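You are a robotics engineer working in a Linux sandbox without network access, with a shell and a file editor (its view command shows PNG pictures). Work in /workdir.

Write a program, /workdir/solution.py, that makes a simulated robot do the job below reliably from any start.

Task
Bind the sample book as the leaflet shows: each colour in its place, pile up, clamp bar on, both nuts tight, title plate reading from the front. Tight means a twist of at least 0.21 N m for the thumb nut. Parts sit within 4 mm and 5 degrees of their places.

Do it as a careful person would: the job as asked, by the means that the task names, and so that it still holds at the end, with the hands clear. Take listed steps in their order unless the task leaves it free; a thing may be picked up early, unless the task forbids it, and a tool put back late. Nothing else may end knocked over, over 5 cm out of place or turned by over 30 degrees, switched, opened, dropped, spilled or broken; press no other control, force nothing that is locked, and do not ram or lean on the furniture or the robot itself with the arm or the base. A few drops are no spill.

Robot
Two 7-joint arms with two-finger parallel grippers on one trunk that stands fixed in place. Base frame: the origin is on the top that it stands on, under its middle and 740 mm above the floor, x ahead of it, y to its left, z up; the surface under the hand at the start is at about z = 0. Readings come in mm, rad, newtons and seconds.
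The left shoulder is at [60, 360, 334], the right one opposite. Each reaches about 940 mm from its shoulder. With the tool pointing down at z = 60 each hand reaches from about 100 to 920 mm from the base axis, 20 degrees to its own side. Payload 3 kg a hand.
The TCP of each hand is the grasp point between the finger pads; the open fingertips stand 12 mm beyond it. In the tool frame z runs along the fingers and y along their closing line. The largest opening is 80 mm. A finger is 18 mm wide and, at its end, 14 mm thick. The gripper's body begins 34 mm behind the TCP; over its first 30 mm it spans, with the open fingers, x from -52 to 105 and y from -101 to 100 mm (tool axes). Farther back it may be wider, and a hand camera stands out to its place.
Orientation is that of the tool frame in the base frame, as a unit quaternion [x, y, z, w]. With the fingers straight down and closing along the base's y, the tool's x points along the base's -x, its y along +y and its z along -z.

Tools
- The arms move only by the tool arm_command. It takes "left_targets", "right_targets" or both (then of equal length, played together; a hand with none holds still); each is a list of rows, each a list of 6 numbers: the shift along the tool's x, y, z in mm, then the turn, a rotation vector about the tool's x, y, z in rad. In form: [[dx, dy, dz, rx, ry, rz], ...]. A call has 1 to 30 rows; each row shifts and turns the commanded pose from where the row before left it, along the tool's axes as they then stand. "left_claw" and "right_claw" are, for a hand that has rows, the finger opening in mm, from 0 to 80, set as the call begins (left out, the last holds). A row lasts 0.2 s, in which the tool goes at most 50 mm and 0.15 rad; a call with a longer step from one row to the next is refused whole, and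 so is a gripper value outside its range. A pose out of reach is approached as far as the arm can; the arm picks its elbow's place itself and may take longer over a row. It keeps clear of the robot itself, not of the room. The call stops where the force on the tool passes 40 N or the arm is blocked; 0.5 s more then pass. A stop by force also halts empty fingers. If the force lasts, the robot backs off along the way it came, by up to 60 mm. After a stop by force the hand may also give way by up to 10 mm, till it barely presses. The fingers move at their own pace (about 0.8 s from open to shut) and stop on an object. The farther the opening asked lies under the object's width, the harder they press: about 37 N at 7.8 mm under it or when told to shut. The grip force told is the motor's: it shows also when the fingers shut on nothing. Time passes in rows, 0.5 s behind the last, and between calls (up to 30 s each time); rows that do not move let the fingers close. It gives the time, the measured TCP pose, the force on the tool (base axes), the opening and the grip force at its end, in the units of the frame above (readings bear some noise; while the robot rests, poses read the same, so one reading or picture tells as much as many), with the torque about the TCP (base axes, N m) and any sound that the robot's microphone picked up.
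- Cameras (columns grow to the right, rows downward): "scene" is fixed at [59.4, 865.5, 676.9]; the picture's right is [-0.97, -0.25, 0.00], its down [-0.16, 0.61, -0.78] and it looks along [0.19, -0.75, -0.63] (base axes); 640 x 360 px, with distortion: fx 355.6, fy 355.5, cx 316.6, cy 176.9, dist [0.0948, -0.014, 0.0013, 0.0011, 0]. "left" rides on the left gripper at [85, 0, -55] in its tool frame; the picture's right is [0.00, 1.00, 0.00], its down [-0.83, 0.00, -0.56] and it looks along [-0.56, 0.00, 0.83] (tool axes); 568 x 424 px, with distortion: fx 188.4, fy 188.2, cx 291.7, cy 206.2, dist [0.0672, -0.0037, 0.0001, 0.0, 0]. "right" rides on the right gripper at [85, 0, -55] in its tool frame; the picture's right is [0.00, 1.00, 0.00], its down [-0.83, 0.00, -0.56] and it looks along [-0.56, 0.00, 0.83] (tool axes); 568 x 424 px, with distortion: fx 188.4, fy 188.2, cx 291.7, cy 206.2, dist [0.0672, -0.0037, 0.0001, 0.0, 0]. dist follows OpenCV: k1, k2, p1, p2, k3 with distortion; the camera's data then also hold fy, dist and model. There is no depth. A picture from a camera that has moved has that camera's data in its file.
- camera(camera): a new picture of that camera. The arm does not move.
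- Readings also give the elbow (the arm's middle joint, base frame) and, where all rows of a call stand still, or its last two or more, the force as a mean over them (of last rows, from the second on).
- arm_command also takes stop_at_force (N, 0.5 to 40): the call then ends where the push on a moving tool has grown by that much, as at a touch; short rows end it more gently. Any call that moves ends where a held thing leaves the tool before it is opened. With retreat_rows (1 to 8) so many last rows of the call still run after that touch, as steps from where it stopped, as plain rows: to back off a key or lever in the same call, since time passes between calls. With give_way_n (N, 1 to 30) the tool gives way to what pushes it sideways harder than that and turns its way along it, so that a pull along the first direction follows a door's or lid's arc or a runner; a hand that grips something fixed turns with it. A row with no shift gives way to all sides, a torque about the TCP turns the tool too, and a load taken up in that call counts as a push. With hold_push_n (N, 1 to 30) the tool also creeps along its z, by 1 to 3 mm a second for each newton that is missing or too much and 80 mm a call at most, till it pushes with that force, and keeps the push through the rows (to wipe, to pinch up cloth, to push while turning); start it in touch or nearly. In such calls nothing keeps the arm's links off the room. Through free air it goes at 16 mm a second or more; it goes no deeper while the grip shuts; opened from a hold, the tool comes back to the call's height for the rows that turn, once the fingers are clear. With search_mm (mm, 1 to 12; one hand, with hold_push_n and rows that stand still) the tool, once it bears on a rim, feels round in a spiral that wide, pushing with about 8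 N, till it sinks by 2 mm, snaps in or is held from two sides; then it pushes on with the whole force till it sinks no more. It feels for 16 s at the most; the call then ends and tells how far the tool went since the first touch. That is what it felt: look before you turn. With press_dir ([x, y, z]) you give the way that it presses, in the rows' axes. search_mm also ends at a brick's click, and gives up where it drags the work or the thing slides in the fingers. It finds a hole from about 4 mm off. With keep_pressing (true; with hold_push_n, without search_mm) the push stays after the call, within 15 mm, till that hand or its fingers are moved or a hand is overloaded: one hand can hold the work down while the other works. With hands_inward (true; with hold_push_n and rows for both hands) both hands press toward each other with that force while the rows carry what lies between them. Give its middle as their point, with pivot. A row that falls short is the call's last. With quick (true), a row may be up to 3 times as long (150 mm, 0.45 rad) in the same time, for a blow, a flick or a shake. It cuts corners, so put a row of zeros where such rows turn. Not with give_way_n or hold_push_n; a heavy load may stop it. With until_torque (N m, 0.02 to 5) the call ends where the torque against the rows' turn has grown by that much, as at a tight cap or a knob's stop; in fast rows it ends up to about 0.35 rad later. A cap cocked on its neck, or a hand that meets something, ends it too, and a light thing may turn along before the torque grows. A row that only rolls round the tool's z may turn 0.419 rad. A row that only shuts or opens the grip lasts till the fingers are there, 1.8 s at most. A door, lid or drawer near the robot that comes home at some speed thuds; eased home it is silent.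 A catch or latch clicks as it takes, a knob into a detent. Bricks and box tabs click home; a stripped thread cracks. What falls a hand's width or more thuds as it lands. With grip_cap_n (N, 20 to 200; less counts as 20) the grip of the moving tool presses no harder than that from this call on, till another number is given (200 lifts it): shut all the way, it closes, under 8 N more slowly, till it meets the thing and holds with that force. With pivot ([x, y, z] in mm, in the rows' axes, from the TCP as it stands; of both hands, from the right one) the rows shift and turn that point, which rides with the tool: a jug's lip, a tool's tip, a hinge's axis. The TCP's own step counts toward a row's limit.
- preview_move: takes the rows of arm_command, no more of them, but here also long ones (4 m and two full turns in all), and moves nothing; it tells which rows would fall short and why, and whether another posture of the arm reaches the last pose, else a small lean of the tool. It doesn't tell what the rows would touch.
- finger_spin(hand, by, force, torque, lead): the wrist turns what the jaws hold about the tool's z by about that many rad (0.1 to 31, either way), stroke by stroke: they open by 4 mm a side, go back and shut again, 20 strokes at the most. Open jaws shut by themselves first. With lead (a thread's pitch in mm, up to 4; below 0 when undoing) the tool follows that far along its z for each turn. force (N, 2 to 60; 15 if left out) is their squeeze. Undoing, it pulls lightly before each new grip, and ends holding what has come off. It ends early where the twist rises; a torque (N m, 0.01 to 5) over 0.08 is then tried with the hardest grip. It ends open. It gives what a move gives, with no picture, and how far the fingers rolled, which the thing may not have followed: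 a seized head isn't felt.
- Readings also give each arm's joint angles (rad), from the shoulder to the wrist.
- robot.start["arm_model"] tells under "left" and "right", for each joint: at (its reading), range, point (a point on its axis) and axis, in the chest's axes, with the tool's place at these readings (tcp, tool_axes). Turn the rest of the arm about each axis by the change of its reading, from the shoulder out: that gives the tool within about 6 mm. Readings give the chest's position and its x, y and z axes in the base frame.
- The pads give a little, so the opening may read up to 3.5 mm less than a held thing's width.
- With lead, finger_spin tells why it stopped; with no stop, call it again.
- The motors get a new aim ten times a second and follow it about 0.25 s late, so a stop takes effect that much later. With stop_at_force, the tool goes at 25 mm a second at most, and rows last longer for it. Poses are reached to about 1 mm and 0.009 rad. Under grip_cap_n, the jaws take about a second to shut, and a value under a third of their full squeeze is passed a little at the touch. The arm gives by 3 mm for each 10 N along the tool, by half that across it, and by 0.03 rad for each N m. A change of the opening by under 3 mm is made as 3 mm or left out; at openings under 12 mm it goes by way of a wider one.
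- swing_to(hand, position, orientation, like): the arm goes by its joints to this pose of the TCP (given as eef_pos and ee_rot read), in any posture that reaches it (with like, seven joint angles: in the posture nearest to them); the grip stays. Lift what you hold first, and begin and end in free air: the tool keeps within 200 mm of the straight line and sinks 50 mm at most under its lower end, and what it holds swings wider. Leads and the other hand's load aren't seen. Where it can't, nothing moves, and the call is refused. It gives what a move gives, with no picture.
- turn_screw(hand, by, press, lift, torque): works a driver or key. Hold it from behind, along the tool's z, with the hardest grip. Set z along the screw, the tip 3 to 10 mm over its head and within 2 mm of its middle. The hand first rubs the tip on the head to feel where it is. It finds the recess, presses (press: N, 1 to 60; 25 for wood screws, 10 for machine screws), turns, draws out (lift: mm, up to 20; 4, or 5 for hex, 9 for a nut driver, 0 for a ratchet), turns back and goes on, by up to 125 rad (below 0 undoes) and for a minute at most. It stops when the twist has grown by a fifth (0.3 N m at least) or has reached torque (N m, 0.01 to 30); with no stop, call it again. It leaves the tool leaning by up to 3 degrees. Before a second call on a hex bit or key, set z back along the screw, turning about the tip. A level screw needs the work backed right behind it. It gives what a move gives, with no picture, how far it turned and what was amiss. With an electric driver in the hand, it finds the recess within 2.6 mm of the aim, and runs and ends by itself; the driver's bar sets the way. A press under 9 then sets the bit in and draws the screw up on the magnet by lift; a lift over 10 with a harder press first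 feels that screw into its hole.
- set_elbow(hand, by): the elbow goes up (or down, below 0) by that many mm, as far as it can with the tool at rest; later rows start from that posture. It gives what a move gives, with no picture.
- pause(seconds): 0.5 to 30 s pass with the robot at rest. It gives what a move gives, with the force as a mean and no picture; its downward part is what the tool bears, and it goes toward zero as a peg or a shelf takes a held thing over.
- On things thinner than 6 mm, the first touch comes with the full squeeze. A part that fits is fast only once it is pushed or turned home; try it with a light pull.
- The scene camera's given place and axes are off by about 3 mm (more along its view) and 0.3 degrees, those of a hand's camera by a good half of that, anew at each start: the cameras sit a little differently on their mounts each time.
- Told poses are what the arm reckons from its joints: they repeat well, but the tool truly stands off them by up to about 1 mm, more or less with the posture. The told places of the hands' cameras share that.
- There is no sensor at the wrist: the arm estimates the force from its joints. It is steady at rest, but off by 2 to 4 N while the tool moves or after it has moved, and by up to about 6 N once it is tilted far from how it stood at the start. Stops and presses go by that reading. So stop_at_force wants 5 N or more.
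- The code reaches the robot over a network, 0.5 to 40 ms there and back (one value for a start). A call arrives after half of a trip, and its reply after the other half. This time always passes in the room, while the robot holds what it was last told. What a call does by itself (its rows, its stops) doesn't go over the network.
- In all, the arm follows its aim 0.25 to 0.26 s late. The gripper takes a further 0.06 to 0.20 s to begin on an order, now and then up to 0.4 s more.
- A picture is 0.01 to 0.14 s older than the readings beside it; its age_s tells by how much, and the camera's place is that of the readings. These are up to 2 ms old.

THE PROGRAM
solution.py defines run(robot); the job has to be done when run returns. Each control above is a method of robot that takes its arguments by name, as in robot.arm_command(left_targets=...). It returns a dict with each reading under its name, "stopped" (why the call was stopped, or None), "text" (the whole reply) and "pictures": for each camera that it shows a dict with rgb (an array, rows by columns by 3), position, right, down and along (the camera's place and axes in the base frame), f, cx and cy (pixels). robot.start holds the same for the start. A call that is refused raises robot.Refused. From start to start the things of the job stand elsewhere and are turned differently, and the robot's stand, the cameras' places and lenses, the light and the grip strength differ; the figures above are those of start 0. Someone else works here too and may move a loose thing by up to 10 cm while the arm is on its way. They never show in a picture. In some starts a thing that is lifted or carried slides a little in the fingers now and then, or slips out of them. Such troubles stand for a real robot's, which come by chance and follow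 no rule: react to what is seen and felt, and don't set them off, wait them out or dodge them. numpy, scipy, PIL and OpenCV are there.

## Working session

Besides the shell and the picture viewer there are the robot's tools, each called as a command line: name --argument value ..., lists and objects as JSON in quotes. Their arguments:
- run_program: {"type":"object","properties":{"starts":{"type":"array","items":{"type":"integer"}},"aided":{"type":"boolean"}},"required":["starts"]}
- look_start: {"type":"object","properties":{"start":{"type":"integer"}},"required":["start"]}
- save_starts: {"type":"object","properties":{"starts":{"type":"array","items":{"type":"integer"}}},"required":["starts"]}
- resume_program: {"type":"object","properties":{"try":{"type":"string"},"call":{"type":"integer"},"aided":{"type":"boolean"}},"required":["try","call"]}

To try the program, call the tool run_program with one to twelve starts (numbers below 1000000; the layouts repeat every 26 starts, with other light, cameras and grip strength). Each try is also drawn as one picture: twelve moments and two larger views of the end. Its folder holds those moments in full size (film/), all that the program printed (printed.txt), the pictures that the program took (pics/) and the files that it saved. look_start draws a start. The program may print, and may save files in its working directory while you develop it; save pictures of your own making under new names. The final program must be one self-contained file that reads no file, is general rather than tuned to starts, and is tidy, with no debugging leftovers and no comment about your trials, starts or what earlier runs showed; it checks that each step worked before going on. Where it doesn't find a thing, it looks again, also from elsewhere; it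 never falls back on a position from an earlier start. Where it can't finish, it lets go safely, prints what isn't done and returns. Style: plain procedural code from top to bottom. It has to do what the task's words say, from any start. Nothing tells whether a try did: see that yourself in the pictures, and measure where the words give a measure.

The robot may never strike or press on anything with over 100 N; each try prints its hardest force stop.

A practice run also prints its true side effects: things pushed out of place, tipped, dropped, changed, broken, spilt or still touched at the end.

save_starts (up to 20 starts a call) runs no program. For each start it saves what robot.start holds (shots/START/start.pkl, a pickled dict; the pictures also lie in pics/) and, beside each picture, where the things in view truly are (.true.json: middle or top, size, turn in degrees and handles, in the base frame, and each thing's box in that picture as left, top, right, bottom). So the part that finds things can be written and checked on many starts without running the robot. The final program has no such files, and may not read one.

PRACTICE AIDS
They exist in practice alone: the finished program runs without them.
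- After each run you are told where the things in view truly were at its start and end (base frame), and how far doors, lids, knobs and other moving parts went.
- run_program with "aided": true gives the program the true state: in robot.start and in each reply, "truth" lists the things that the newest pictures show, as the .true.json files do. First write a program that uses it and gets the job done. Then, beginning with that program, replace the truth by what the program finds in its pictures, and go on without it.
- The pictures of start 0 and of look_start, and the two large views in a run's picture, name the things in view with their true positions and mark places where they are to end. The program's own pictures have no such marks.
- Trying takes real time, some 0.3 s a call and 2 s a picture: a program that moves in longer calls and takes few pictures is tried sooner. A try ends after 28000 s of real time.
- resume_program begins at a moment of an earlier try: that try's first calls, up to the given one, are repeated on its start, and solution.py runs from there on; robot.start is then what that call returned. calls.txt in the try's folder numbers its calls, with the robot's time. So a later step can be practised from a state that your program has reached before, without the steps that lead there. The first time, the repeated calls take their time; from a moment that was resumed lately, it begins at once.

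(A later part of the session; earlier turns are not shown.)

```bash
cd /workdir; cat dev/p2.py
```

```text
# ---------------------------------------------------------------- room to move

# The hand without its fingers: body, side box, camera, wrist. Each is x0, x1, y0, y1, z0, z1 in the tool frame.
HAND_BOXES = [(-30, 30, -101, 101, -115, -34), (-52, -30, -20, 20, -90, -50), (30, 112, -20, 20, -100, -50),
              (-65, 65, -65, 65, -260, -115)]
PATIENCE = 700          # seconds that one part may take
LEANS = (0, 8, 15, -8, -15, -22, 23, 30, 40, -26, 47)       # the last two only to turn a nut over
BACK_OFF = 70           # a grip begins and ends this far back along the fingers


def place_of(job, name):
    return job["board"] @ frame(*PARTS[name]["place"])


def top_points(part, pose):
    """Points on a part's top, as rows of x, y, z and a radius of nought."""
    length, width, height = part["size"]
    if part["kind"] == "nut":
        points = np.vstack([ring(14, 12) + [0, 0, height], ring(14, 12) + [0, 0, 5], ring(7, 6)])
    else:
        points = lattice(np.linspace(-length / 2, length / 2, length // 9 + 1),
                         np.linspace(-width / 2, width / 2, width // 9 + 1), (height,))
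    return np.column_stack([moved(pose, points), np.zeros(len(points))])


def obstacles(job, without=None):
    """Everything that a hand must keep off, as balls: rows of x, y, z and radius."""
    def balls(points, radius):
        return np.column_stack([points, np.full(len(points), radius)])

    heights = np.arange(0, 420, 15)
    found = [balls(lattice((60,), (-360, 360), heights), 101), balls(lattice((0,), (0,), heights), 33)]
    if job["board"] is not None:
        posts = [(POST_X, y, z) for y, tip in POSTS for z in np.arange(tip - 3, 10, -6)]
        found += [top_points(BOARD, job["board"]), balls(moved(job["board"], posts), 3)]
    if job["leaflet"] is not None:
        face = np.array([LEAFLET_UP * up + [0, y, 0] for up in np.arange(0, 298, 16.5) for y in range(-210, 211, 15)])
        stand = [(x, y, z) for x, y, z in lattice(range(0, 194, 16), (-210, 210), range(0, 266, 16)) if x > z * 0.51]
        found.append(balls(moved(job["leaflet"], np.vstack([face, stand])), 4))
    found += [top_points(PARTS[name], pose) for name, pose in {**job["loose"], **job["placed"]}.items() if name != without]
    return np.vstack(found)


def distance_to_boxes(pose, boxes, balls):
    boxes, local = np.array(boxes, float), (balls[:, :3] - pose[:3, 3]) @ pose[:3, :3]
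    out = np.maximum(boxes[:, None, ::2] - local, local - boxes[:, None, 1::2])
    return (np.linalg.norm(np.maximum(out, 0), axis=2) + np.minimum(out.max(2), 0) - balls[:, 3]).min(initial=99)


def wrist_of(hand, tool):
    """Where the wrist is with the elbow up."""
    along = tool[:3, 2]
    flange = tool[:3, 3] - 207 * along
    outward = flange - SHOULDER[hand]
    outward -= (outward @ along) * along
    return flange - 88 * outward / np.linalg.norm(outward)


def to_polar(hand, tool):
    """A tool pose about its own shoulder: radius, bearing, height, turn of the wrist, lean."""
    x, y = tool[:2, 3] - SHOULDER[hand][:2]
    bearing = np.degrees(np.arctan2(y, x))
    turn = wrap(yaw_of(tool) - bearing, -180 - 45 * SIDE[hand])
    return np.array([np.hypot(x, y), bearing, tool[2, 3], turn, np.degrees(np.arctan2(tool[2, 0], -tool[2, 2]))])


def from_polar(hand, polar):
    radius, bearing, height, turn, lean = polar
    x, y, _ = SHOULDER[hand] + moved(frame(yaw=bearing), [radius, 0, 0])
    return tool_pose((x, y, height), bearing + turn, lean)


def in_reach(hand, tool, slack=0):
    stretch = np.linalg.norm(wrist_of(hand, tool) - SHOULDER[hand])
    turn = to_polar(hand, tool)[3] * SIDE[hand]
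    return 213 - slack < stretch < 700 + slack and -195 - slack < turn < 105 + slack


def clearance(job, hand, tool, gap, balls, load=None):
    """The least room between the hand, its forearm or its load and the things around.
    load is a part and its pose in the tool frame."""
    boxes = HAND_BOXES + [(*box[:5], min(box[5], 8.5)) for box in finger_boxes(gap)]     # the tips may come near a surface
    near = balls[np.linalg.norm(balls[:, :3] - moved(tool, [0, 0, -100]), axis=1) < 200 + balls[:, 3]]
    corners = moved(tool, np.vstack([box_corners(box) for box in HAND_BOXES]))
    room = min(distance_to_boxes(tool, boxes, near), corners[:, 2].min())
    if load is not None:
        slim = np.column_stack([near[:, :3], near[:, 3].clip(0, 70)])
        room = min(room, distance_to_boxes(tool @ load[1], [part_box(load[0])], slim))
        corners = np.vstack([corners, moved(tool @ load[1], box_corners(part_box(load[0])))])
    if job["table"] is not None:
        low = corners[corners[:, 2] < 280]
        room = min(room, job["table"][0] + 405 - corners[:, 0].max(), 690 - np.abs(low[:, 1] - job["table"][1]).max(initial=0))
    wrist = wrist_of(hand, tool)
    half = np.linalg.norm(wrist - SHOULDER[hand]) / 2
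    elbow = (wrist + SHOULDER[hand]) / 2 + [0, 0, np.sqrt(max(355 ** 2 - half ** 2, 0))]
    tall = balls[(balls[:, 2] > 100) & (balls[:, 3] < 10), :3]
    for share in (0, 0.2, 0.4):
        room = min(room, np.linalg.norm(tall - wrist - share * (elbow - wrist), axis=1).min(initial=999) - 75)
    return room


# ---------------------------------------------------------------- moving

def tool_now(job, hand):
    pose = frame(*job["reading"][hand + "_eef_pos"])
    pose[:3, :3] = Rotation.from_quat(job["reading"][hand + "_ee_rot"]).as_matrix()
    return pose


def gap_now(job, hand):
    return job["reading"][hand + "_finger_gap"]


def rows_through(poses, pace, turn=0.14):
    rows = []
    for start, end in zip(poses, poses[1:]):
        shift = start[:3, :3].T @ (end[:3, 3] - start[:3, 3])
        spin = Rotation.from_matrix(start[:3, :3].T @ end[:3, :3]).as_rotvec()
        count = int(np.ceil(max(1, np.linalg.norm(shift) / pace, np.linalg.norm(spin) / turn)))
        for k in range(count):
            step = Rotation.from_rotvec(-spin * k / count).apply(shift / count)
            rows.append([float(value) for value in (*step, *spin / count)])
    return rows


def command(job, hand, rows, **options):
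    """Play rows; False if the arm was stopped on the way."""
    for first in range(0, len(rows), 30):
        try:
            job["reading"] = job["robot"].arm_command(**{hand + "_targets": rows[first:first + 30]}, **options)
        except job["robot"].Refused:
            return False
        if job["reading"]["stopped"]:
            return False
    return True


def move(job, hand, poses, pace=45.0, **options):
    """Go through the poses in straight lines, pace mm in each row."""
    return command(job, hand, rows_through([tool_now(job, hand), *poses], pace), **options)


def shift(job, hand, by, pace=20.0, **options):
    return move(job, hand, [frame(*by) @ tool_now(job, hand)], pace, **options)


def settle(job, hand, goal):
    """Go to a nearby pose and take out what the arm falls short by."""
    for _ in range(4):
        if not move(job, hand, [goal], 15):
            return False
        left = inverse(goal) @ tool_now(job, hand)
        if np.linalg.norm(moved(left, ring(40, 4))[:, :2] - ring(40, 4)[:, :2], axis=1).max() < 0.55:
            break
    return True


def set_fingers(job, hand, gap):
    command(job, hand, [[0.0] * 6], **{hand + "_claw": float(np.clip(gap, 0, 80))})


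def arm_can(job, hand, poses):
    """Whether the arm itself can go through these poses from where it is."""
    rows = rows_through([tool_now(job, hand), *poses], 4000, 7)
    try:
        return "every row is in reach" in job["robot"].preview_move(**{hand + "_targets": rows})["text"]
    except job["robot"].Refused:
        return False


def sweep(hand, corners):
    """Poses a row apart along a chain of polar poses."""
    poses = []
    for start, end in zip(corners, corners[1:]):
        step = end - start
        length = np.linalg.norm([step[0], step[2], np.radians(step[1]) * max(start[0], end[0])])
        count = int(np.ceil(max(length / 40, np.hypot(step[1] + step[3], step[4]) / 7.5)))
        poses += [from_polar(hand, start + step * k / count) for k in range(1, count + 1)]
    return poses


def travel(job, hand, goal, load=None, then=(), without=None):
    """Take the hand to a pose in free air by the lowest clear way, if it can go on from there through then.
    False if there is no such way or the arm was stopped."""
    now, balls, gap = tool_now(job, hand), obstacles(job, without), gap_now(job, hand)
    ends = [to_polar(hand, now), to_polar(hand, goal)]
    room = min(12, clearance(job, hand, now, gap, balls, load) - 1, clearance(job, hand, goal, gap, balls, load) - 1)
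    for floor, inner, outer in ((0, 0, 999), (125, 0, 999), (125, 380, 999), (125, 380, 420), (200, 380, 420),
                                (330, 330, 999), (330, 380, 420)):
        vias = [np.array([np.clip(end[0], inner, outer), end[1], max(end[2], floor), *end[3:]]) for end in ends]
        poses = sweep(hand, [ends[0], *vias, ends[1]]) + [goal]
        if (all(in_reach(hand, pose, 8) for pose in poses[2:])
                and all(clearance(job, hand, pose, gap, balls, load) >= room for pose in poses)
                and arm_can(job, hand, poses[::-(len(poses) // 24 + 1)][::-1] + list(then))):
            return move(job, hand, poses)
    return False


def park(job, hand):
    """Put an empty hand out of the way, high up at its own side."""
    goal = from_polar(hand, (400, 62 * SIDE[hand], 340, 0, 0))
    if np.linalg.norm(tool_now(job, hand)[:3, 3] - goal[:3, 3]) < 15 or travel(job, hand, goal):
        return True
    return move(job, hand, [tool_now(job, hand) @ frame(z=-60)], 20) and travel(job, hand, goal)


def other(hand):
    return "left" if hand == "right" else "right"


# ---------------------------------------------------------------- looking

SURVEY = ((400, 60, 340, 0, 35), (420, 22, 340, 0, 30), (500, 8, 350, 0, 8), (420, -22, 340, 0, 30), (420, -62, 340, 0, 30))
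SECOND_SURVEY = ((380, 35, 330, -70, 25), (560, 25, 330, -90, 25), (520, -5, 330, -150, 30), (380, -5, 330, -70, 25),
                 (400, -45, 330, -120, 25), (480, -50, 330, 20, 10))
SURE = {"swatch": 1.05, "bar": 1.35, "nut": 1.35, "plate": 1.15, "board": 1.2}     # least trust for a finding to count


def look(job, hand):
    picture = job["robot"].camera(camera=hand)["pictures"][hand]
    return make_view(picture, tool_now(job, hand), gap_now(job, hand), job["mount"][hand])


def tour(job, stops):
    """Pictures from a row of high poses, by one hand after the other: a list of (hand, view)."""
    views = []
    for hand, side in SIDE.items():
        park(job, other(hand))
        for stop in stops:
            if travel(job, hand, from_polar(hand, np.array(stop) * [1, side, 1, side, 1])):
                views.append((hand, look(job, hand)))
    return views


def on_this_table(job, pose):
    return (np.abs(pose[:2, 3] - job["table"]) < (400, 600)).all()


def on_table(view, pose):
    """A pose that is near the table, moved along the line of sight to lie flat on it."""
    eye = view["pose"][:3, 3]
    x, y, _ = eye + (pose[:3, 3] - eye) * eye[2] / (eye[2] - pose[2, 3])
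    return frame(x, y, 0, yaw_of(pose))


def perches(job, view, nut):
    """The upright poses on the table or on the book in which a nut shows where this one does."""
    eye, middle = view["pose"][:3, 3], moved(nut, NUT_MIDDLE)
    tops = np.vstack([top_points(BOARD, job["board"])] + [top_points(PARTS[name], pose) for name, pose in job["placed"].items()])
    poses, gaps = [], []
    for floor in range(70):
        x, y, _ = eye + (middle - eye) * (eye[2] - floor - 7.5) / (eye[2] - middle[2])
        poses.append(frame(x, y, floor))
        gaps.append(abs(floor - tops[np.hypot(tops[:, 0] - x, tops[:, 1] - y) < 7, 2].max(initial=0)))
    return [pose for pose, gap in zip(poses, gaps) if gap <= max(min(gaps), 0.5)]


def spot_nuts(job, hand, view, ground, name):
    """Nuts in a view, whichever way up they lie. Where that is in doubt, upright and as last seen count for more."""
    found = []
    for score, guess in search(ground, PARTS[name], 4):
        for near in perches(job, view, guess) if score > 0.3 and on_this_table(job, guess) else ():
            for agreed, pose in fit_nut(view, job["tint"][hand], near):
                as_before = any(np.linalg.norm((last - pose)[:3, 3]) < 12 and abs(tilt_of(last) - tilt_of(pose)) < 10
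                                for last in job["loose"].values())
                if agreed > 0.65:
                    found.append((1 + agreed + 0.02 * (tilt_of(pose) < 1) + 0.05 * as_before, name, pose))
    return found


def spot(job, hand, view, names, centre=None):
    """What one view shows of the named parts that lie flat on the table: a list of (trust, name, pose)."""
    view = hide(view, leaflet_corners(job["leaflet"]))
    for name, pose in job["placed"].items():
        view = hide(view, moved(pose, box_corners(part_box(PARTS[name]))), 1)
    ground = ground_map(view, view["pose"][:3, 3] if centre is None else centre, job["tint"][hand])
    found = []
    for name in names:
        part = PARTS[name]
        if part["kind"] == "nut" and "clamp bar" in job["placed"]:      # no loose swatch is left to be taken for one
            found += spot_nuts(job, hand, view, ground, name)
            continue
        for score, pose in search(ground, part, 4 if part["kind"] == "nut" else 1):
            if score > 0.5 and on_this_table(job, pose):
                pose, agreed = fit(view, part, pose, (5, 5, 2, 0.5, 0.5, 5))
                beside_board = (np.abs(moved(inverse(job["board"]), pose[:3, 3])) * 2 > BOARD["size"])[:2].any()
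                if score * (1 + agreed) > SURE[part["kind"]] and abs(pose[2, 3]) < 4.5 and beside_board:
                    found.append((score * (1 + agreed), name, on_table(view, pose)))
    return found


def spot_askew(job, hand, view, name, centre):
    """As spot, for one part that may have fallen onto other things."""
    part, found = PARTS[name], []
    view = hide(view, leaflet_corners(job["leaflet"]))
    for twin, pose in {**job["loose"], **job["placed"]}.items():
        if twin != name and PARTS[twin]["kind"] == part["kind"] == "nut":
            view = hide(view, moved(pose, box_corners(part_box(part))), 1)
    ground = ground_map(view, centre, job["tint"][hand])
    for score, pose in search_askew(ground, part) + ([(0.7, job["loose"][name])] if name in job["loose"] else []):
        if score > 0.35 and on_this_table(job, pose):
            pose, agreed = fit(view, part, pose, (10, 10, 12, 6, 6, 6), (8, 5, 3, 1.5, 1.5))
            if agreed > 0.55 and pose[2, 3] > -4 and tilt_of(pose) < 50:
                if part["kind"] == "nut":
                    pose = min(perches(job, view, pose), key=lambda near: abs(near[2, 3] - pose[2, 3]))
                level = pose[2, 3] < 3 and tilt_of(pose) < 4
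                found.append((0.5 * score + 1.2 * agreed, name, on_table(view, pose) if level else pose))
    return found + (spot_nuts(job, hand, view, ground, name) if part["kind"] == "nut" else [])
< truncated lines 311-606 >
...rn None
            park(job, other(hand))
            if np.linalg.norm((job["loose"][name] - planned)[:3, 3]) > 5 or not travel(job, hand, planned @ grip @ frame(z=-BACK_OFF)):
                continue
        job["loose"][name] = pose = turned_like(name, job["loose"][name], planned)
        change, tool = inverse(planned) @ pose, pose @ grip
        if (np.linalg.norm(change[:3, 3]) > 8 or abs(yaw_of(change)) > 6 or tilt_of(change) > 8 or in_place(job, name, pose)
                or clearance(job, hand, tool, gap, obstacles(job, name)) < 0.5):
            continue
        set_fingers(job, hand, gap)
        arrived = move(job, hand, [tool @ frame(z=-BACK_OFF), tool @ frame(z=-28)], 20, stop_at_force=12) and settle(job, hand, tool @ frame(z=-22))
        if (arrived and stroke is None and PARTS[name]["kind"] == "nut" and seat_for(job, name, hand, grip) is not None
                and upside_down(job, hand, tool, gap)):
            job["loose"][name] = resting_nut(*pose[:3, 3], 0, 180)
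            let_go(job, hand, gap)
            continue
        arrived = arrived and move(job, hand, [tool], 4, stop_at_force=7)
        if arrived and stroke is None:
            set_fingers(job, hand, 0)
            if holds(job, hand, name):
                return lift(job, hand, name, pose)
        elif arrived:
            move(job, hand, [pose @ frame(*stroke) @ grip], 5, stop_at_force=12)
            shift(job, hand, -5 * pose[:3, :3] @ stroke / np.linalg.norm(stroke), 5)
        let_go(job, hand, gap)
        misses_in_a_row = misses_in_a_row + 1 if stroke is None else 0
        if not see(job, hand, name, pose[:2, 3]) and not look_for(job, name):
            return None
    return None


def lift(job, hand, name, pose):
    """Lift a gripped part from its pose, straight up if it lies on other things.
    Returns the hand and its grip, or None if the part fell."""
    tool = tool_now(job, hand)
    on_top = moved(pose, [0, 0, PARTS[name]["size"][2] / 2])[2] > 14
    move(job, hand, [frame(z=4) @ tool, frame(z=85) @ tool if on_top else tool @ frame(z=-BACK_OFF)], 15)
    if holds(job, hand, name):
        return hand, inverse(pose) @ tool
    look_below(job, hand, name)
    return None


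def look_below(job, hand, name):
    """Open a hand that has lost its part, and look for that below it."""
    job["loose"][name] = frame(*tool_now(job, hand)[:2, 3])
    let_go(job, hand, 80)
    look_for(job, name)


def let_go(job, hand, gap):
    """Open the fingers to the gap, draw back along them, and open wide."""
    set_fingers(job, hand, gap)
    move(job, hand, [tool_now(job, hand) @ frame(z=-BACK_OFF)], 15)
    set_fingers(job, hand, 80)


def lay_down(job, hand, name, grip):
    """Lay a held part on the bare table, or back where it came from, and see how it lies."""
    for pose in [*itertools.islice(free_spots(job, name, hand, grip), 12), job["loose"][name]]:
        if travel(job, hand, pose @ grip @ frame(z=-BACK_OFF), (PARTS[name], inverse(grip)), [pose @ grip], name):
            move(job, hand, [frame(z=20) @ pose @ grip], 15)
            move(job, hand, [frame(z=-2) @ pose @ grip], 3, stop_at_force=6)
        if pose is job["loose"][name] or tool_now(job, hand)[2, 3] < (pose @ grip)[2, 3] + 10 or not holds(job, hand, name):
            break
    job["loose"][name] = pose = tool_now(job, hand) @ inverse(grip)
    let_go(job, hand, PARTS[name]["size"][1] + 14)
    if not see(job, hand, name, pose[:2, 3]):
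        look_for(job, name)


# ---------------------------------------------------------------- setting parts in their places

def fit_board(job, view, guess, least):
    """Bring the board's pose up to date from a view over it and a guess, if at least this share of its edges agrees."""
    level = frame(*guess[:2, 3], 0, yaw_of(guess))
    for name in job["placed"]:
        view = hide(view, moved(level @ frame(*PARTS[name]["place"]), box_corners(part_box(PARTS[name]))), 2)
    board, agreed = fit(view, BOARD, level, (5, 5, 1.5, 0.12, 0.12, 3))
    if agreed < least:
        return False
    job["board"] = board
    job["placed"] = {name: place_of(job, name) for name in job["placed"]}
    return True


def board_views(job, hand):
    """Views of the board from one side after another with an empty hand; each brings its pose up to date."""
    for yaw, height in ((0, 165), (-70, 165), (40, 165), (-30, 260)):
        if travel(job, hand, tool_pose((*job["board"][:2, 3], height), yaw * SIDE[hand])):
            view = look(job, hand)
            found = find_board(job, hand, view)[1]
            if any(fit_board(job, view, guess, 0.7) for guess in (job["board"], found, found @ frame(-8), found @ frame(8))):
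                yield view


def fit_held(view, name, grip):
    """The pose of a held part, which may have slid or tipped in the fingers; None if it cannot be made out."""
    part, best = PARTS[name], (None, 0.5)
    spread, enough = ((1.5, 1.5, 3, 1, 1, 1), 0.6) if part["kind"] == "nut" else ((4, 1.5, 3, 0.5, 4, 1.5), 0.8)
    slips = lattice((0, 4, -4), (0, 4, 8), (0, 6, -6, 13, -13, 22, -22))
    for slide, sag, tip in slips[np.argsort(np.abs(slips) @ [1.5, 1, 1])]:
        guess = frame(z=-sag) @ view["tool"] @ nudge([slide, 0, 0, 0, tip, 0]) @ inverse(grip)
        pose, agreed = fit_closely(view, part, guess, spread)
        slid = np.linalg.norm(moved(pose, grip[:3, 3]) - view["tool"][:3, 3])
        best = max(best, (pose, agreed - 0.015 * slid), key=lambda entry: entry[1])
        if best[1] > enough:
            break
    return best[0]


def line_up(job, hand, name, grip):
    """Carry a part over the board and measure both in one picture. Returns the true grip and the seat, or None."""
    part = PARTS[name]
    seat = seat_for(job, name, hand, grip)
    if seat is None or not travel(job, hand, viewing_pose(job, seat @ grip, seat), (part, inverse(grip)), without=name):
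        return None
    view = look(job, hand)
    pose = fit_held(view, name, grip) if holds(job, hand, name) else None
    if pose is None or not fit_board(job, hide(view, moved(pose, box_corners(part_box(part))), 4), job["board"], 0.55):
        return None
    if part["kind"] == "nut":
        pose = view["tool"] @ frame(*moved(inverse(view["tool"]), pose[:3, 3])) @ nudge([0, 0, 0, 0, 180, 0])
    grip = inverse(pose) @ view["tool"]
    seat = seat_for(job, name, hand, grip)
    return None if seat is None else (grip, seat)


def sink(job, hand, goal, depth, pace, force):
    """Go down to so many mm above a pose, or till something is in the way. Returns the height left."""
    move(job, hand, [frame(z=depth) @ goal], pace, stop_at_force=force)
    return (tool_now(job, hand) - goal)[2, 3]


TRIES = np.vstack([np.zeros((1, 3)), ring(1.4, 6)[[3, 0, 4, 1, 2, 5]], ring(2.7, 12)[[6, 0, 7, 1, 5, 11, 8, 2, 4, 10, 3, 9]]])


def feel_in(job, hand, name, goal, top, through):
    """Dip a held part toward the goal at one spot after another, from above the height top,
    till it gets below the height through. Returns the goal as it was found, or None."""
    for x, y, _ in TRIES:
        aim = frame(x, y) @ goal
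        if not settle(job, hand, frame(z=top + 5) @ aim) or not holds(job, hand, name):
            return None
        height = sink(job, hand, aim, through - 4, 2, 6)
        if height < through:
            return aim
        shift(job, hand, (0, 0, top + 5 - height), 5)
    return None


def thread_on(job, hand, name, grip, seat):
    """Lower a swatch or the bar over its posts. False if its holes did not find them."""
    tips = [job["board"][2, 3] + tip - seat[2, 3] for tip in sorted({tip for _, tip in POSTS})]
    aim = feel_in(job, hand, name, seat @ grip, tips[1], tips[0] - 4)
    if aim is None:
        return False
    if any(sink(job, hand, aim, -2, 4, force) < 3 for force in (7, 12, 16)):
        return True
    move(job, hand, [frame(z=tips[1] + 5) @ aim], 5)
    return False


def set_on_post(job, hand, name, grip, seat):
    """Set a nut over the tip of its post, down to where the thread begins."""
    tip = job["board"][2, 3] + POST_TOP - seat[2, 3]
    return feel_in(job, hand, name, seat @ grip, tip, tip - 4) is not None


def set_in_pocket(job, hand, name, grip, seat):
    """Feel how high the plate stands on the pocket's rim, then find where it sinks in."""
    beside = frame(4) @ seat @ grip
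    if not (move(job, hand, [frame(z=25) @ beside], 20) and settle(job, hand, frame(z=12) @ beside)):
        return False
    rim = sink(job, hand, beside, -1, 2, 6)
    shift(job, hand, (0, 0, 5), 5)
    if feel_in(job, hand, name, seat @ grip, rim, rim - 3) is not None:
        return True
    shift(job, hand, (0, 0, 70))
    return False


def put_in(job, hand, name, grip):
    """Set a held part in its place. Returns its pose there, still in the fingers; or None, with the hand empty."""
    lower = {"nut": set_on_post, "plate": set_in_pocket}.get(PARTS[name]["kind"], thread_on)
    needs_new_grip = seat_for(job, name, hand, grip) is None
    for _ in range(3):
        lined = line_up(job, hand, name, grip)
        if lined is None:
            break
        grip, seat = lined
        if move(job, hand, [frame(z=92 - seat[2, 3]) @ seat @ grip], 25) and lower(job, hand, name, grip, seat):
            return tool_now(job, hand) @ inverse(grip)
        if not holds(job, hand, name):
            break
    if not holds(job, hand, name):
        look_below(job, hand, name)
        return None
    lay_down(job, hand, name, grip)
    if not needs_new_grip:
        park(job, other(hand))
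        next(board_views(job, hand), None)
    return None


def sits(job, hand, name):
    """Look, if need be from several sides, whether a part lies in its place."""
    for view in board_views(job, hand):
        pose, agreed = fit_closely(view, PARTS[name], place_of(job, name), (3, 3, 1, 1, 1, 2))
        if agreed > 0.55 and in_place(job, name, pose):
            return True
    return False


# ---------------------------------------------------------------- tightening

def twist_now(job, hand):
    return job["reading"][hand + "_ft_torque"][2]


def stroke_start(hand, nut, above=0):
    """The tool round a nut on its post, with the wrist wound back."""
    return from_polar(hand, (*to_polar(hand, nut)[:2], BAR_SEAT + 30 + above, 95, 0))


def come_round(job, name):
    """Bring open fingers down round a nut that is on its post. Returns the hand, or None."""
    for hand in SIDE:
        park(job, other(hand))
        if travel(job, hand, stroke_start(hand, place_of(job, name), 40)):
            set_fingers(job, hand, 44)
            if shift(job, hand, (0, 0, -40), 5, stop_at_force=7):
                return hand
            let_go(job, hand, 44)
    return None


def draw_tight(job, hand, free):
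    """Turn a nut on in small steps and read the twist, counted from free, which it reads while a nut runs freely.
    The readings are noisy, so they must pass the mark by more the fewer they are. A weak grip gives its most
    twist as it climbs from the flats of the head, which forces the fingers apart; that counts without a margin."""
    twists, gaps = [], []
    for _ in range(26):
        command(job, hand, [[0, 0, 0, 0, 0, 0.04]])
        twists.append(twist_now(job, hand) - free)
        gaps.append(gap_now(job, hand))
        if any(np.mean(twists[-count:]) > TIGHT + 0.2 / np.sqrt(count) for count in range(3, len(twists) + 1)):
            return True
        lowest = np.argmin(gaps)
        if gaps[-1] > gaps[lowest] + 1.3 and len(twists) > lowest + 4 and np.convolve(twists[lowest:], np.ones(4) / 4, "valid").max() > TIGHT:
            return True
        if len(twists) > 6 and np.ptp(gaps) < 0.4 and np.mean(twists[-4:]) < 0.1:
            break
    return False


def tighten(job, hand, name, pose):
    """Run a nut down its thread, stroke by stroke, till it takes the twist. The hand bears down as it turns,
    so that the board stays put. False if the twist never came or the nut was not there."""
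    start, free, turned = stroke_start(hand, pose), [], 0
    press, ease = [[0, 0, 2, 0, 0, 0]] * 2, [[0, 0, -4, 0, 0, 0]]
    while turned < 11 * 360:
        set_fingers(job, hand, 40)
        command(job, hand, [[0, 0, 0, 0, 0, np.radians(to_polar(hand, tool_now(job, hand))[3] - 95) / 12]] * 12)
        settle(job, hand, start)
        set_fingers(job, hand, 0)
        if not holds(job, hand, name):
            return False
        if command(job, hand, press + [[0, 0, 0, 0, 0, 0.2]] * 12 + ease, until_torque=0.25):
            free.append(twist_now(job, hand))
        else:
            command(job, hand, [[0, 0, (tool_now(job, hand) - start)[2, 3] / 2 + 2, 0, 0, 0]] * 2)
            tight = draw_tight(job, hand, np.median(free) if free else 0.05)
            command(job, hand, ease)
            if tight:
                return True
        turned += max(95 - to_polar(hand, tool_now(job, hand))[3], 60)
    return False


# ---------------------------------------------------------------- the job

def fit_part(job, name):
    """Take one part, set it in its place and see that it is there, and tight if it is a nut."""
    nut = PARTS[name]["kind"] == "nut"
    job["deadline"] = job["reading"]["clock"] + PATIENCE
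    while job["reading"]["clock"] < job["deadline"] and (name in job["loose"] or look_for(job, name)):
        if not in_place(job, name, job["loose"][name]):
            hand, grip = take(job, name) or (None, None)
            pose = hand and put_in(job, hand, name, grip)
        elif nut:
            hand = come_round(job, name)
            pose = hand and place_of(job, name)
        else:
            return True
        if pose is None:
            continue
        job["loose"][name] = place_of(job, name)
        tight = nut and tighten(job, hand, name, pose)
        let_go(job, hand, PARTS[name]["size"][1] + 9)
        seen = sits(job, hand, name)
        if tight or seen and not nut:
            return True
        if seen:
            job["loose"][name] = place_of(job, name)
        elif not look_for(job, name) and not nut:
            job["faults"].append(name + " went in by touch, but is not seen in its place")
            return True
    return False


def run(robot):
    job = dict(robot=robot, reading=robot.start, mount={hand: np.eye(4) for hand in SIDE}, tint={},
               board=None, leaflet=None, table=None, loose={}, placed={}, faults=[], deadline=0)
    if not get_bearings(job):
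        print("Not done: the board or the leaflet was not found, so nothing is bound.")
        return
    for name in PARTS:
        if not fit_part(job, name):
            break
        job["loose"].pop(name, None)
        job["placed"][name] = place_of(job, name)
    for hand in SIDE:
        park(job, hand)
    faults = job["faults"] + [name + " is not in" for name in wanted(job)]
    print("Not done: " + "; ".join(faults) + "." if faults else "The sample book is bound.")
```

```bash
cd /workdir; sed -n 305,612p dev/p2.py
```

```text
            if agreed > 0.55 and pose[2, 3] > -4 and tilt_of(pose) < 50:
                if part["kind"] == "nut":
                    pose = min(perches(job, view, pose), key=lambda near: abs(near[2, 3] - pose[2, 3]))
                level = pose[2, 3] < 3 and tilt_of(pose) < 4
                found.append((0.5 * score + 1.2 * agreed, name, on_table(view, pose) if level else pose))
    return found + (spot_nuts(job, hand, view, ground, name) if part["kind"] == "nut" else [])


def record(job, findings):
    """Enter the most trusted finding of each part; the two nuts are alike, so each keeps to its nearest."""
    done = set()
    for _, name, pose in sorted(findings, key=lambda finding: -finding[0]):
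        if PARTS[name]["kind"] == "nut":
            nuts = [nut for nut in PARTS if PARTS[nut]["kind"] == "nut" and nut not in job["placed"]]
            name = min(nuts, key=lambda nut: np.linalg.norm((job["loose"][nut] - pose)[:2, 3]) if nut in job["loose"] else 25)
        if name not in done:
            done.add(name)
            job["loose"][name] = pose
    return done


def wanted(job):
    return [name for name in PARTS if name not in job["placed"]]


def survey(job, views):
    job["loose"] = {}
    record(job, [finding for hand, view in views for finding in spot(job, hand, view, wanted(job))])


def find_board(job, hand, view):
    """The board's pose in one view with the trust in it."""
    score, pose = search(ground_map(view, view["pose"][:2, 3], job["tint"][hand]), BOARD)[0]
    pose, agreed = fit(view, BOARD, pose, (8, 8, 2, 0.3, 0.3, 5))
    return score * (1 + agreed), pose


def get_bearings(job):
    """Raise the hands, find the board and the leaflet, calibrate both cameras and find the parts."""
    for hand in SIDE:
        x, _, z = tool_now(job, hand)[:3, 3]
        shift(job, hand, (0, 0, max(380 - z, 0)), 40)
        shift(job, hand, (min(520 - x, 0), 0, 0), 40)
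        set_fingers(job, hand, 80)
    for hand in ("left", "right", "left"):
        park(job, hand)
    views = []
    for stops in (SURVEY, SECOND_SURVEY):
        views += tour(job, stops)
        job["tint"] = {hand: table_tint([view for seer, view in views if seer == hand]) for hand in SIDE}
        trust, board = max((find_board(job, hand, view) for hand, view in views), key=lambda finding: finding[0])
        job["leaflet"] = find_leaflet([view for _, view in views], board)
        if trust > SURE["board"] and job["leaflet"] is not None:
            break
    else:
        return False
    job["board"], job["table"] = board, board[:2, 3].copy()
    for hand in ("right", "left"):
        park(job, other(hand))
        above, turned = to_polar(hand, tool_pose((*job["table"], 190), 0)), []
        for turn in (60, -30, -120):
            if travel(job, hand, from_polar(hand, (*above[:3], turn * SIDE[hand], 0))):
                turned.append(look(job, hand))
        if len(turned) < 2:
            return False
        job["mount"][hand], job["board"] = calibrate(turned, job["board"])
    survey(job, [(hand, dict(view, pose=view["told"] @ job["mount"][hand])) for hand, view in views])
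    return True


def see(job, hand, name, centre):
    """Take a picture and enter what it shows. False if the named part is not among that."""
    view = look(job, hand)
    findings = spot(job, hand, view, wanted(job), centre)
    if name not in record(job, [finding for finding in findings if finding[0] > 1.55]):
        if name not in record(job, findings + spot_askew(job, hand, view, name, centre)):
            return False
    if PARTS[name]["kind"] == "plate":
        both_ways = [by_title(view, job["loose"][name] @ frame(yaw=turn)) for turn in (0, 180)]
        job["loose"][name] = max(both_ways, key=lambda pose: lettering(view, pose))
    return True


def look_for(job, name):
    """Look for a part that is not where it was: from above its last place, over the board, then all over the table."""
    for last in (job["loose"].pop(name, job["board"]), job["board"]):
        hand = "left" if last[1, 3] > 0 else "right"
        park(job, other(hand))
        radius, bearing = to_polar(hand, last)[:2]
        for turn, height in ((0, 190), (-90, 190), (70, 200), (-160, 290)):
            polar = (np.clip(radius, 360, 520), bearing, height + max(360 - radius, 0) / 3, turn * SIDE[hand], 15)
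            if travel(job, hand, from_polar(hand, polar)) and see(job, hand, name, last[:2, 3]):
                return True
    views = []
    for stops in (SURVEY, SECOND_SURVEY):
        views += tour(job, stops)
        survey(job, views)
        if name in job["loose"]:
            return True
    return False


# ---------------------------------------------------------------- choosing a grip

def grip_pose(part, along, turn, lean):
    """The tool's pose in a part's frame, with the fingertips just above its underside."""
    tips = 5.0 if part["kind"] == "plate" else 2.0
    return tool_pose((along, 0, tips + 12 * np.cos(np.radians(lean)) + 9 * abs(np.sin(np.radians(lean)))), turn, lean)


def nut_grip(pose, turn, lean):
    """The tool's pose in a nut's frame, over the middle of its head however it lies."""
    x, y, z = moved(pose, NUT_HEAD)
    floor = pose[2, 3] - resting_nut(0, 0, 0, 0, tilt_of(pose))[2, 3]
    height = max(z + 5, floor + grip_pose(PARTS["first nut"], 0, 0, lean)[2, 3])
    return inverse(pose) @ tool_pose((x, y, height), yaw_of(pose) + turn, lean)


def tilt_left(grip):
    """How far a part in this grip is still tipped when the hand leans as far as it may over the table."""
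    lean = wrap(np.degrees(np.arctan2(grip[2, 0], -grip[2, 2])), -170)
    return np.clip(lean, min(LEANS), max(LEANS)) - lean


def seat_for(job, name, hand, grip):
    """The pose in which this hand, with this grip, can set the part in its place; None if it cannot."""
    part, balls = PARTS[name], obstacles(job, name)
    if part["kind"] == "nut":
        upright = tilt_of(grip) > 176 and job["loose"][name][2, 3] < 2      # only on the table is that told for sure
        return place_of(job, name) @ frame(yaw=-yaw_of(grip)) if upright else None
    for turn in (0, 180) if part["kind"] == "bar" else (0,):
        seat = place_of(job, name) @ frame(yaw=turn)
        poses = [frame(z=2) @ seat @ grip, frame(z=95 - seat[2, 3]) @ seat @ grip, viewing_pose(job, seat @ grip, seat)]
        if all(in_reach(hand, pose, -5) and clearance(job, hand, pose, part["size"][1] + 8, balls) > 0.3 for pose in poses):
            return seat
    return None


def viewing_pose(job, tool, seat):
    """The tool, turned as it will be at the seat, over the board where its camera sees all four edges."""
    pose = frame(z=98 - seat[2, 3]) @ tool
    camera = moved(pose, [85, 0, -55])
    ahead = pose[:3, :3] @ [-0.56, 0, 0.83]
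    aim = camera + ahead * (camera[2] - BOARD_TOP) / -ahead[2]
    return frame(*(job["board"][:2, 3] - aim[:2])) @ pose


def strain(hand, tool):
    """A small cost for a far reach or a much turned wrist."""
    radius, _, _, turn, _ = to_polar(hand, tool)
    return max(radius - 450, 0) / 250 + abs(turn) / 250


def grips(job, name, pose):
    """Ways to take a part that lies at pose, the best first: (hand, grip, finger gap, None)."""
    part, balls = PARTS[name], obstacles(job, name)
    length, width, _ = part["size"]
    if part["kind"] == "nut":
        turns = range(0, 360, 15 if abs(pose[2, 2]) > 0.99 else 180)
        ways = [(abs(lean) / 8, nut_grip(pose, turn, lean)) for turn in turns for lean in LEANS]
        ways = [(cost + abs(tilt_left(grip)) / 2, grip) for cost, grip in ways]
    else:
        ways = [(abs(lean) / 8 + 3 * abs(share), grip_pose(part, share * (length / 2 - 11), turn, lean))
                for turn, lean, share in itertools.product((0, 180), LEANS[:-2], np.linspace(-1, 1, 9))]
    options = [(cost + strain(hand, pose @ grip), hand, grip) for hand in SIDE for cost, grip in ways
               if in_reach(hand, pose @ grip) and in_reach(hand, pose @ grip @ frame(z=-BACK_OFF))]
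    for spare, room in ((20, 5), (12, 3), (7, 1.2)):
        for cost, hand, grip in sorted(options, key=lambda option: option[0]):
            if (cost < 2 or spare < 20) and all(
                    clearance(job, hand, pose @ grip @ frame(z=-back), width + spare, balls) > room for back in (0, 25, BACK_OFF)):
                yield hand, grip, width + spare, None


def shoved(part, pose, contact, way, distance):
    """The poses, 5 mm apart, through which a part slides when a fingertip pushes its contact point along the way."""
    drag = (0.4 * np.hypot(*part["size"][:2])) ** 2
    arm, way, poses = np.array([-contact[1], contact[0]]), pose[:2, :2] @ way[:2], []
    for _ in range(distance // 5):
        slide = np.linalg.solve(np.eye(2) + np.outer(arm, arm) / drag, 5 * way @ pose[:2, :2])
        pose = pose @ frame(*slide, 0, np.degrees(arm @ slide / drag))
        poses.append(pose)
    return poses


def fingertip_poses(job, name, pose, contact, inward):
    """How shut fingers can stand beside a point of a part's side: (hand, tool in the part's frame), the best first."""
    options, balls = [], obstacles(job)
    for hand, turn, lean in itertools.product(SIDE, range(0, 360, 30), (0, 15, 30, 40, -12, -22)):
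        ahead, aside = np.abs(inward @ frame(yaw=turn)[:3, :2])
        tip = contact - inward * (ahead * (9 + abs(lean) / 5) + 14.5 * aside + 6) + [0, 0, 3 + abs(lean) / 7]
        touch = tool_pose(tip, turn, lean) @ frame(z=-12)
        if all(in_reach(hand, tool) and clearance(job, hand, tool, 0, balls) > 3
               for tool in (pose @ touch @ frame(z=-back) for back in (0, 25, BACK_OFF))):
            options.append((abs(lean) / 15 + (turn % 90 > 0) + strain(hand, pose @ touch), hand, touch))
    return [option[1:] for option in sorted(options, key=lambda option: option[0])]


def shoves(job, name, pose):
    """Ways to push a part out of a tight spot, the most helpful first: (hand, tool in the part's frame, 0, stroke)."""
    part, balls = PARTS[name], obstacles(job, name)
    slim = np.column_stack([balls[:, :3], balls[:, 3].clip(0, 85)])
    tall = slim[slim[:, 2] > 30]
    half, box = np.array(part["size"]) / 2, [(*part_box(part)[:4], 3, 40)]
    room, options = min(distance_to_boxes(pose, box, slim) - 1, 3), []
    for axis, sign, share in itertools.product((0, 1), (1, -1), (0, 1, -1)):
        inward = np.eye(3)[axis] * sign
        contact = np.eye(3)[1 - axis] * share * (half[1 - axis] - 12) - inward * half[axis]
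        stances = [] if share and half[1 - axis] < 20 else fingertip_poses(job, name, pose, contact, inward)
        for slant, distance in itertools.product((0, 28, -28), (25, 50, 80)):
            stroke = moved(frame(yaw=slant), inward) * (distance + 6)
            path = shoved(part, pose, contact, stroke / (distance + 6), distance)
            able = [(hand, touch, 0, stroke) for hand, touch in stances if all(
                in_reach(hand, tool) and clearance(job, hand, tool, 0, balls) > 3 for tool in
                (pose @ frame(*stroke * far) @ touch @ frame(z=-back) for far in (1, 0.5) for back in (0, BACK_OFF)))]
            if (able and all(distance_to_boxes(each, box, slim) > room for each in path)
                    and (np.abs(path[-1][:2, 3] - job["table"]) < (340, 540)).all()):
                freedom = sum(gap - part["size"][1] > 8 for _, _, gap, _ in itertools.islice(grips(job, name, path[-1]), 20))
                space = (np.linalg.norm(tall[:, :2] - path[-1][:2, 3], axis=1) - tall[:, 3]).min()
                options.append((distance / 20 + abs(slant) / 14 - freedom - min(space, 150) / 6, able[:3]))
    for _, able in sorted(options, key=lambda option: option[0]):
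        yield from able


def free_spots(job, name, hand, grip):
    """Poses on the bare table, the nearest first, where this hand can lay the part down and then take it well."""
    part, balls = PARTS[name], obstacles(job, name)
    here = tool_now(job, hand) @ inverse(grip)
    spots = [moved(frame(*SHOULDER[hand][:2], 0, bearing), [radius, 0, 0])
             for radius in range(330, 600, 35) for bearing in range(-75, 76, 6)]
    rest = resting_nut(0, 0, 0, yaw_of(grip), tilt_left(grip)) @ frame(yaw=-yaw_of(grip)) if part["kind"] == "nut" else frame()
    level = grip_pose(part, 0, yaw_of(grip), 0)
    for x, y, _ in sorted(spots, key=lambda point: np.linalg.norm(point[:2] - here[:2, 3])):
        for turn in (0, 45, -45, 90, -90, 180) if abs(y - job["table"][1]) < 500 else ():
            pose = frame(x, y, 0, yaw_of(tool_now(job, hand)) - yaw_of(grip) + turn)
            if distance_to_boxes(pose, [(*part_box(part)[:5], 90)], balls) > 28 and all(
                    in_reach(hand, tool, -10) and clearance(job, hand, tool, 80, balls) > 6
                    for each in (rest @ grip, level) for tool in (pose @ each, pose @ each @ frame(z=-BACK_OFF))):
                yield pose @ rest


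# ---------------------------------------------------------------- taking and laying down

def holds(job, hand, name):
    """Whether the fingers stand as far apart as this part is wide; a nut may be held any way round."""
    width = PARTS[name]["size"][1]
    return (8 if PARTS[name]["kind"] == "nut" else width - 4) < gap_now(job, hand) < width + 3


def reach_for(job, name, hemmed_in):
    """Bring a hand to where a grip of the part begins. Grips that can go straight to the seat come first,
    then any grip, then a shove. Returns that plan, or None."""
    pose = job["loose"][name]
    direct = (plan for plan in grips(job, name, pose) if seat_for(job, name, *plan[:2]) is not None)
    choices = [direct, grips(job, name, pose), shoves(job, name, pose)]
    for plans in choices[::-1] if hemmed_in else choices:
        for hand, grip, gap, stroke in itertools.islice(plans, 25):
            park(job, other(hand))
            onward = [pose @ grip] + ([] if stroke is None else [pose @ frame(*stroke) @ grip])
            if travel(job, hand, pose @ grip @ frame(z=-BACK_OFF), then=onward):
                return hand, grip, gap, stroke
    return None


def turned_like(name, pose, planned):
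    """The pose of a nut or the bar, which are the same when turned, nearest to the planned one."""
    if PARTS[name]["kind"] == "nut" and pose[:3, 2] @ planned[:3, 2] > 0.96:
        return frame(*moved(pose, NUT_MIDDLE) - moved(planned, NUT_MIDDLE)) @ planned
    if PARTS[name]["kind"] == "bar":
        return pose @ frame(yaw=180 * round(wrap(yaw_of(planned) - yaw_of(pose)) / 180))
    return pose


def in_place(job, name, pose):
    """Whether a part at this pose is in its place. For a nut it is enough to be on its post."""
    off = inverse(place_of(job, name)) @ turned_like(name, pose, place_of(job, name))
    if PARTS[name]["kind"] == "nut":
        return np.linalg.norm(off[:3, 3]) < 10
    return np.linalg.norm(off[:3, 3]) < (3 if PARTS[name]["kind"] == "plate" else 4.5) and tilt_of(off) < 3.5 and abs(yaw_of(off)) < 4


def upside_down(job, hand, tool, gap):
    """Pinch a nut near its top before the tool goes down to grip it: is the thin collar there?"""
    move(job, hand, [tool @ frame(z=-8.5)], 4, stop_at_force=7)
    set_fingers(job, hand, 0)
    collar = 8 < gap_now(job, hand) < 18
    set_fingers(job, hand, gap)
    return collar


def take(job, name):
    """Pick a loose part up. Returns the hand and its grip, or None if that failed."""
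    misses_in_a_row = 0
    while job["reading"]["clock"] < job["deadline"] and not in_place(job, name, job["loose"][name]):
        planned = job["loose"][name]
        plan = reach_for(job, name, misses_in_a_row >= 2)
        if plan is None:
            look_for(job, name)
            return None
        hand, grip, gap, stroke = plan
        if not see(job, hand, name, planned[:2, 3]):
            if not look_for(job, name):
                return None
            park(job, other(hand))
            if np.linalg.norm((job["loose"][name] - planned)[:3, 3]) > 5 or not travel(job, hand, planned @ grip @ frame(z=-BACK_OFF)):
                continue
        job["loose"][name] = pose = turned_like(name, job["loose"][name], planned)
        change, tool = inverse(planned) @ pose, pose @ grip
        if (np.linalg.norm(change[:3, 3]) > 8 or abs(yaw_of(change)) > 6 or tilt_of(change) > 8 or in_place(job, name, pose)
```

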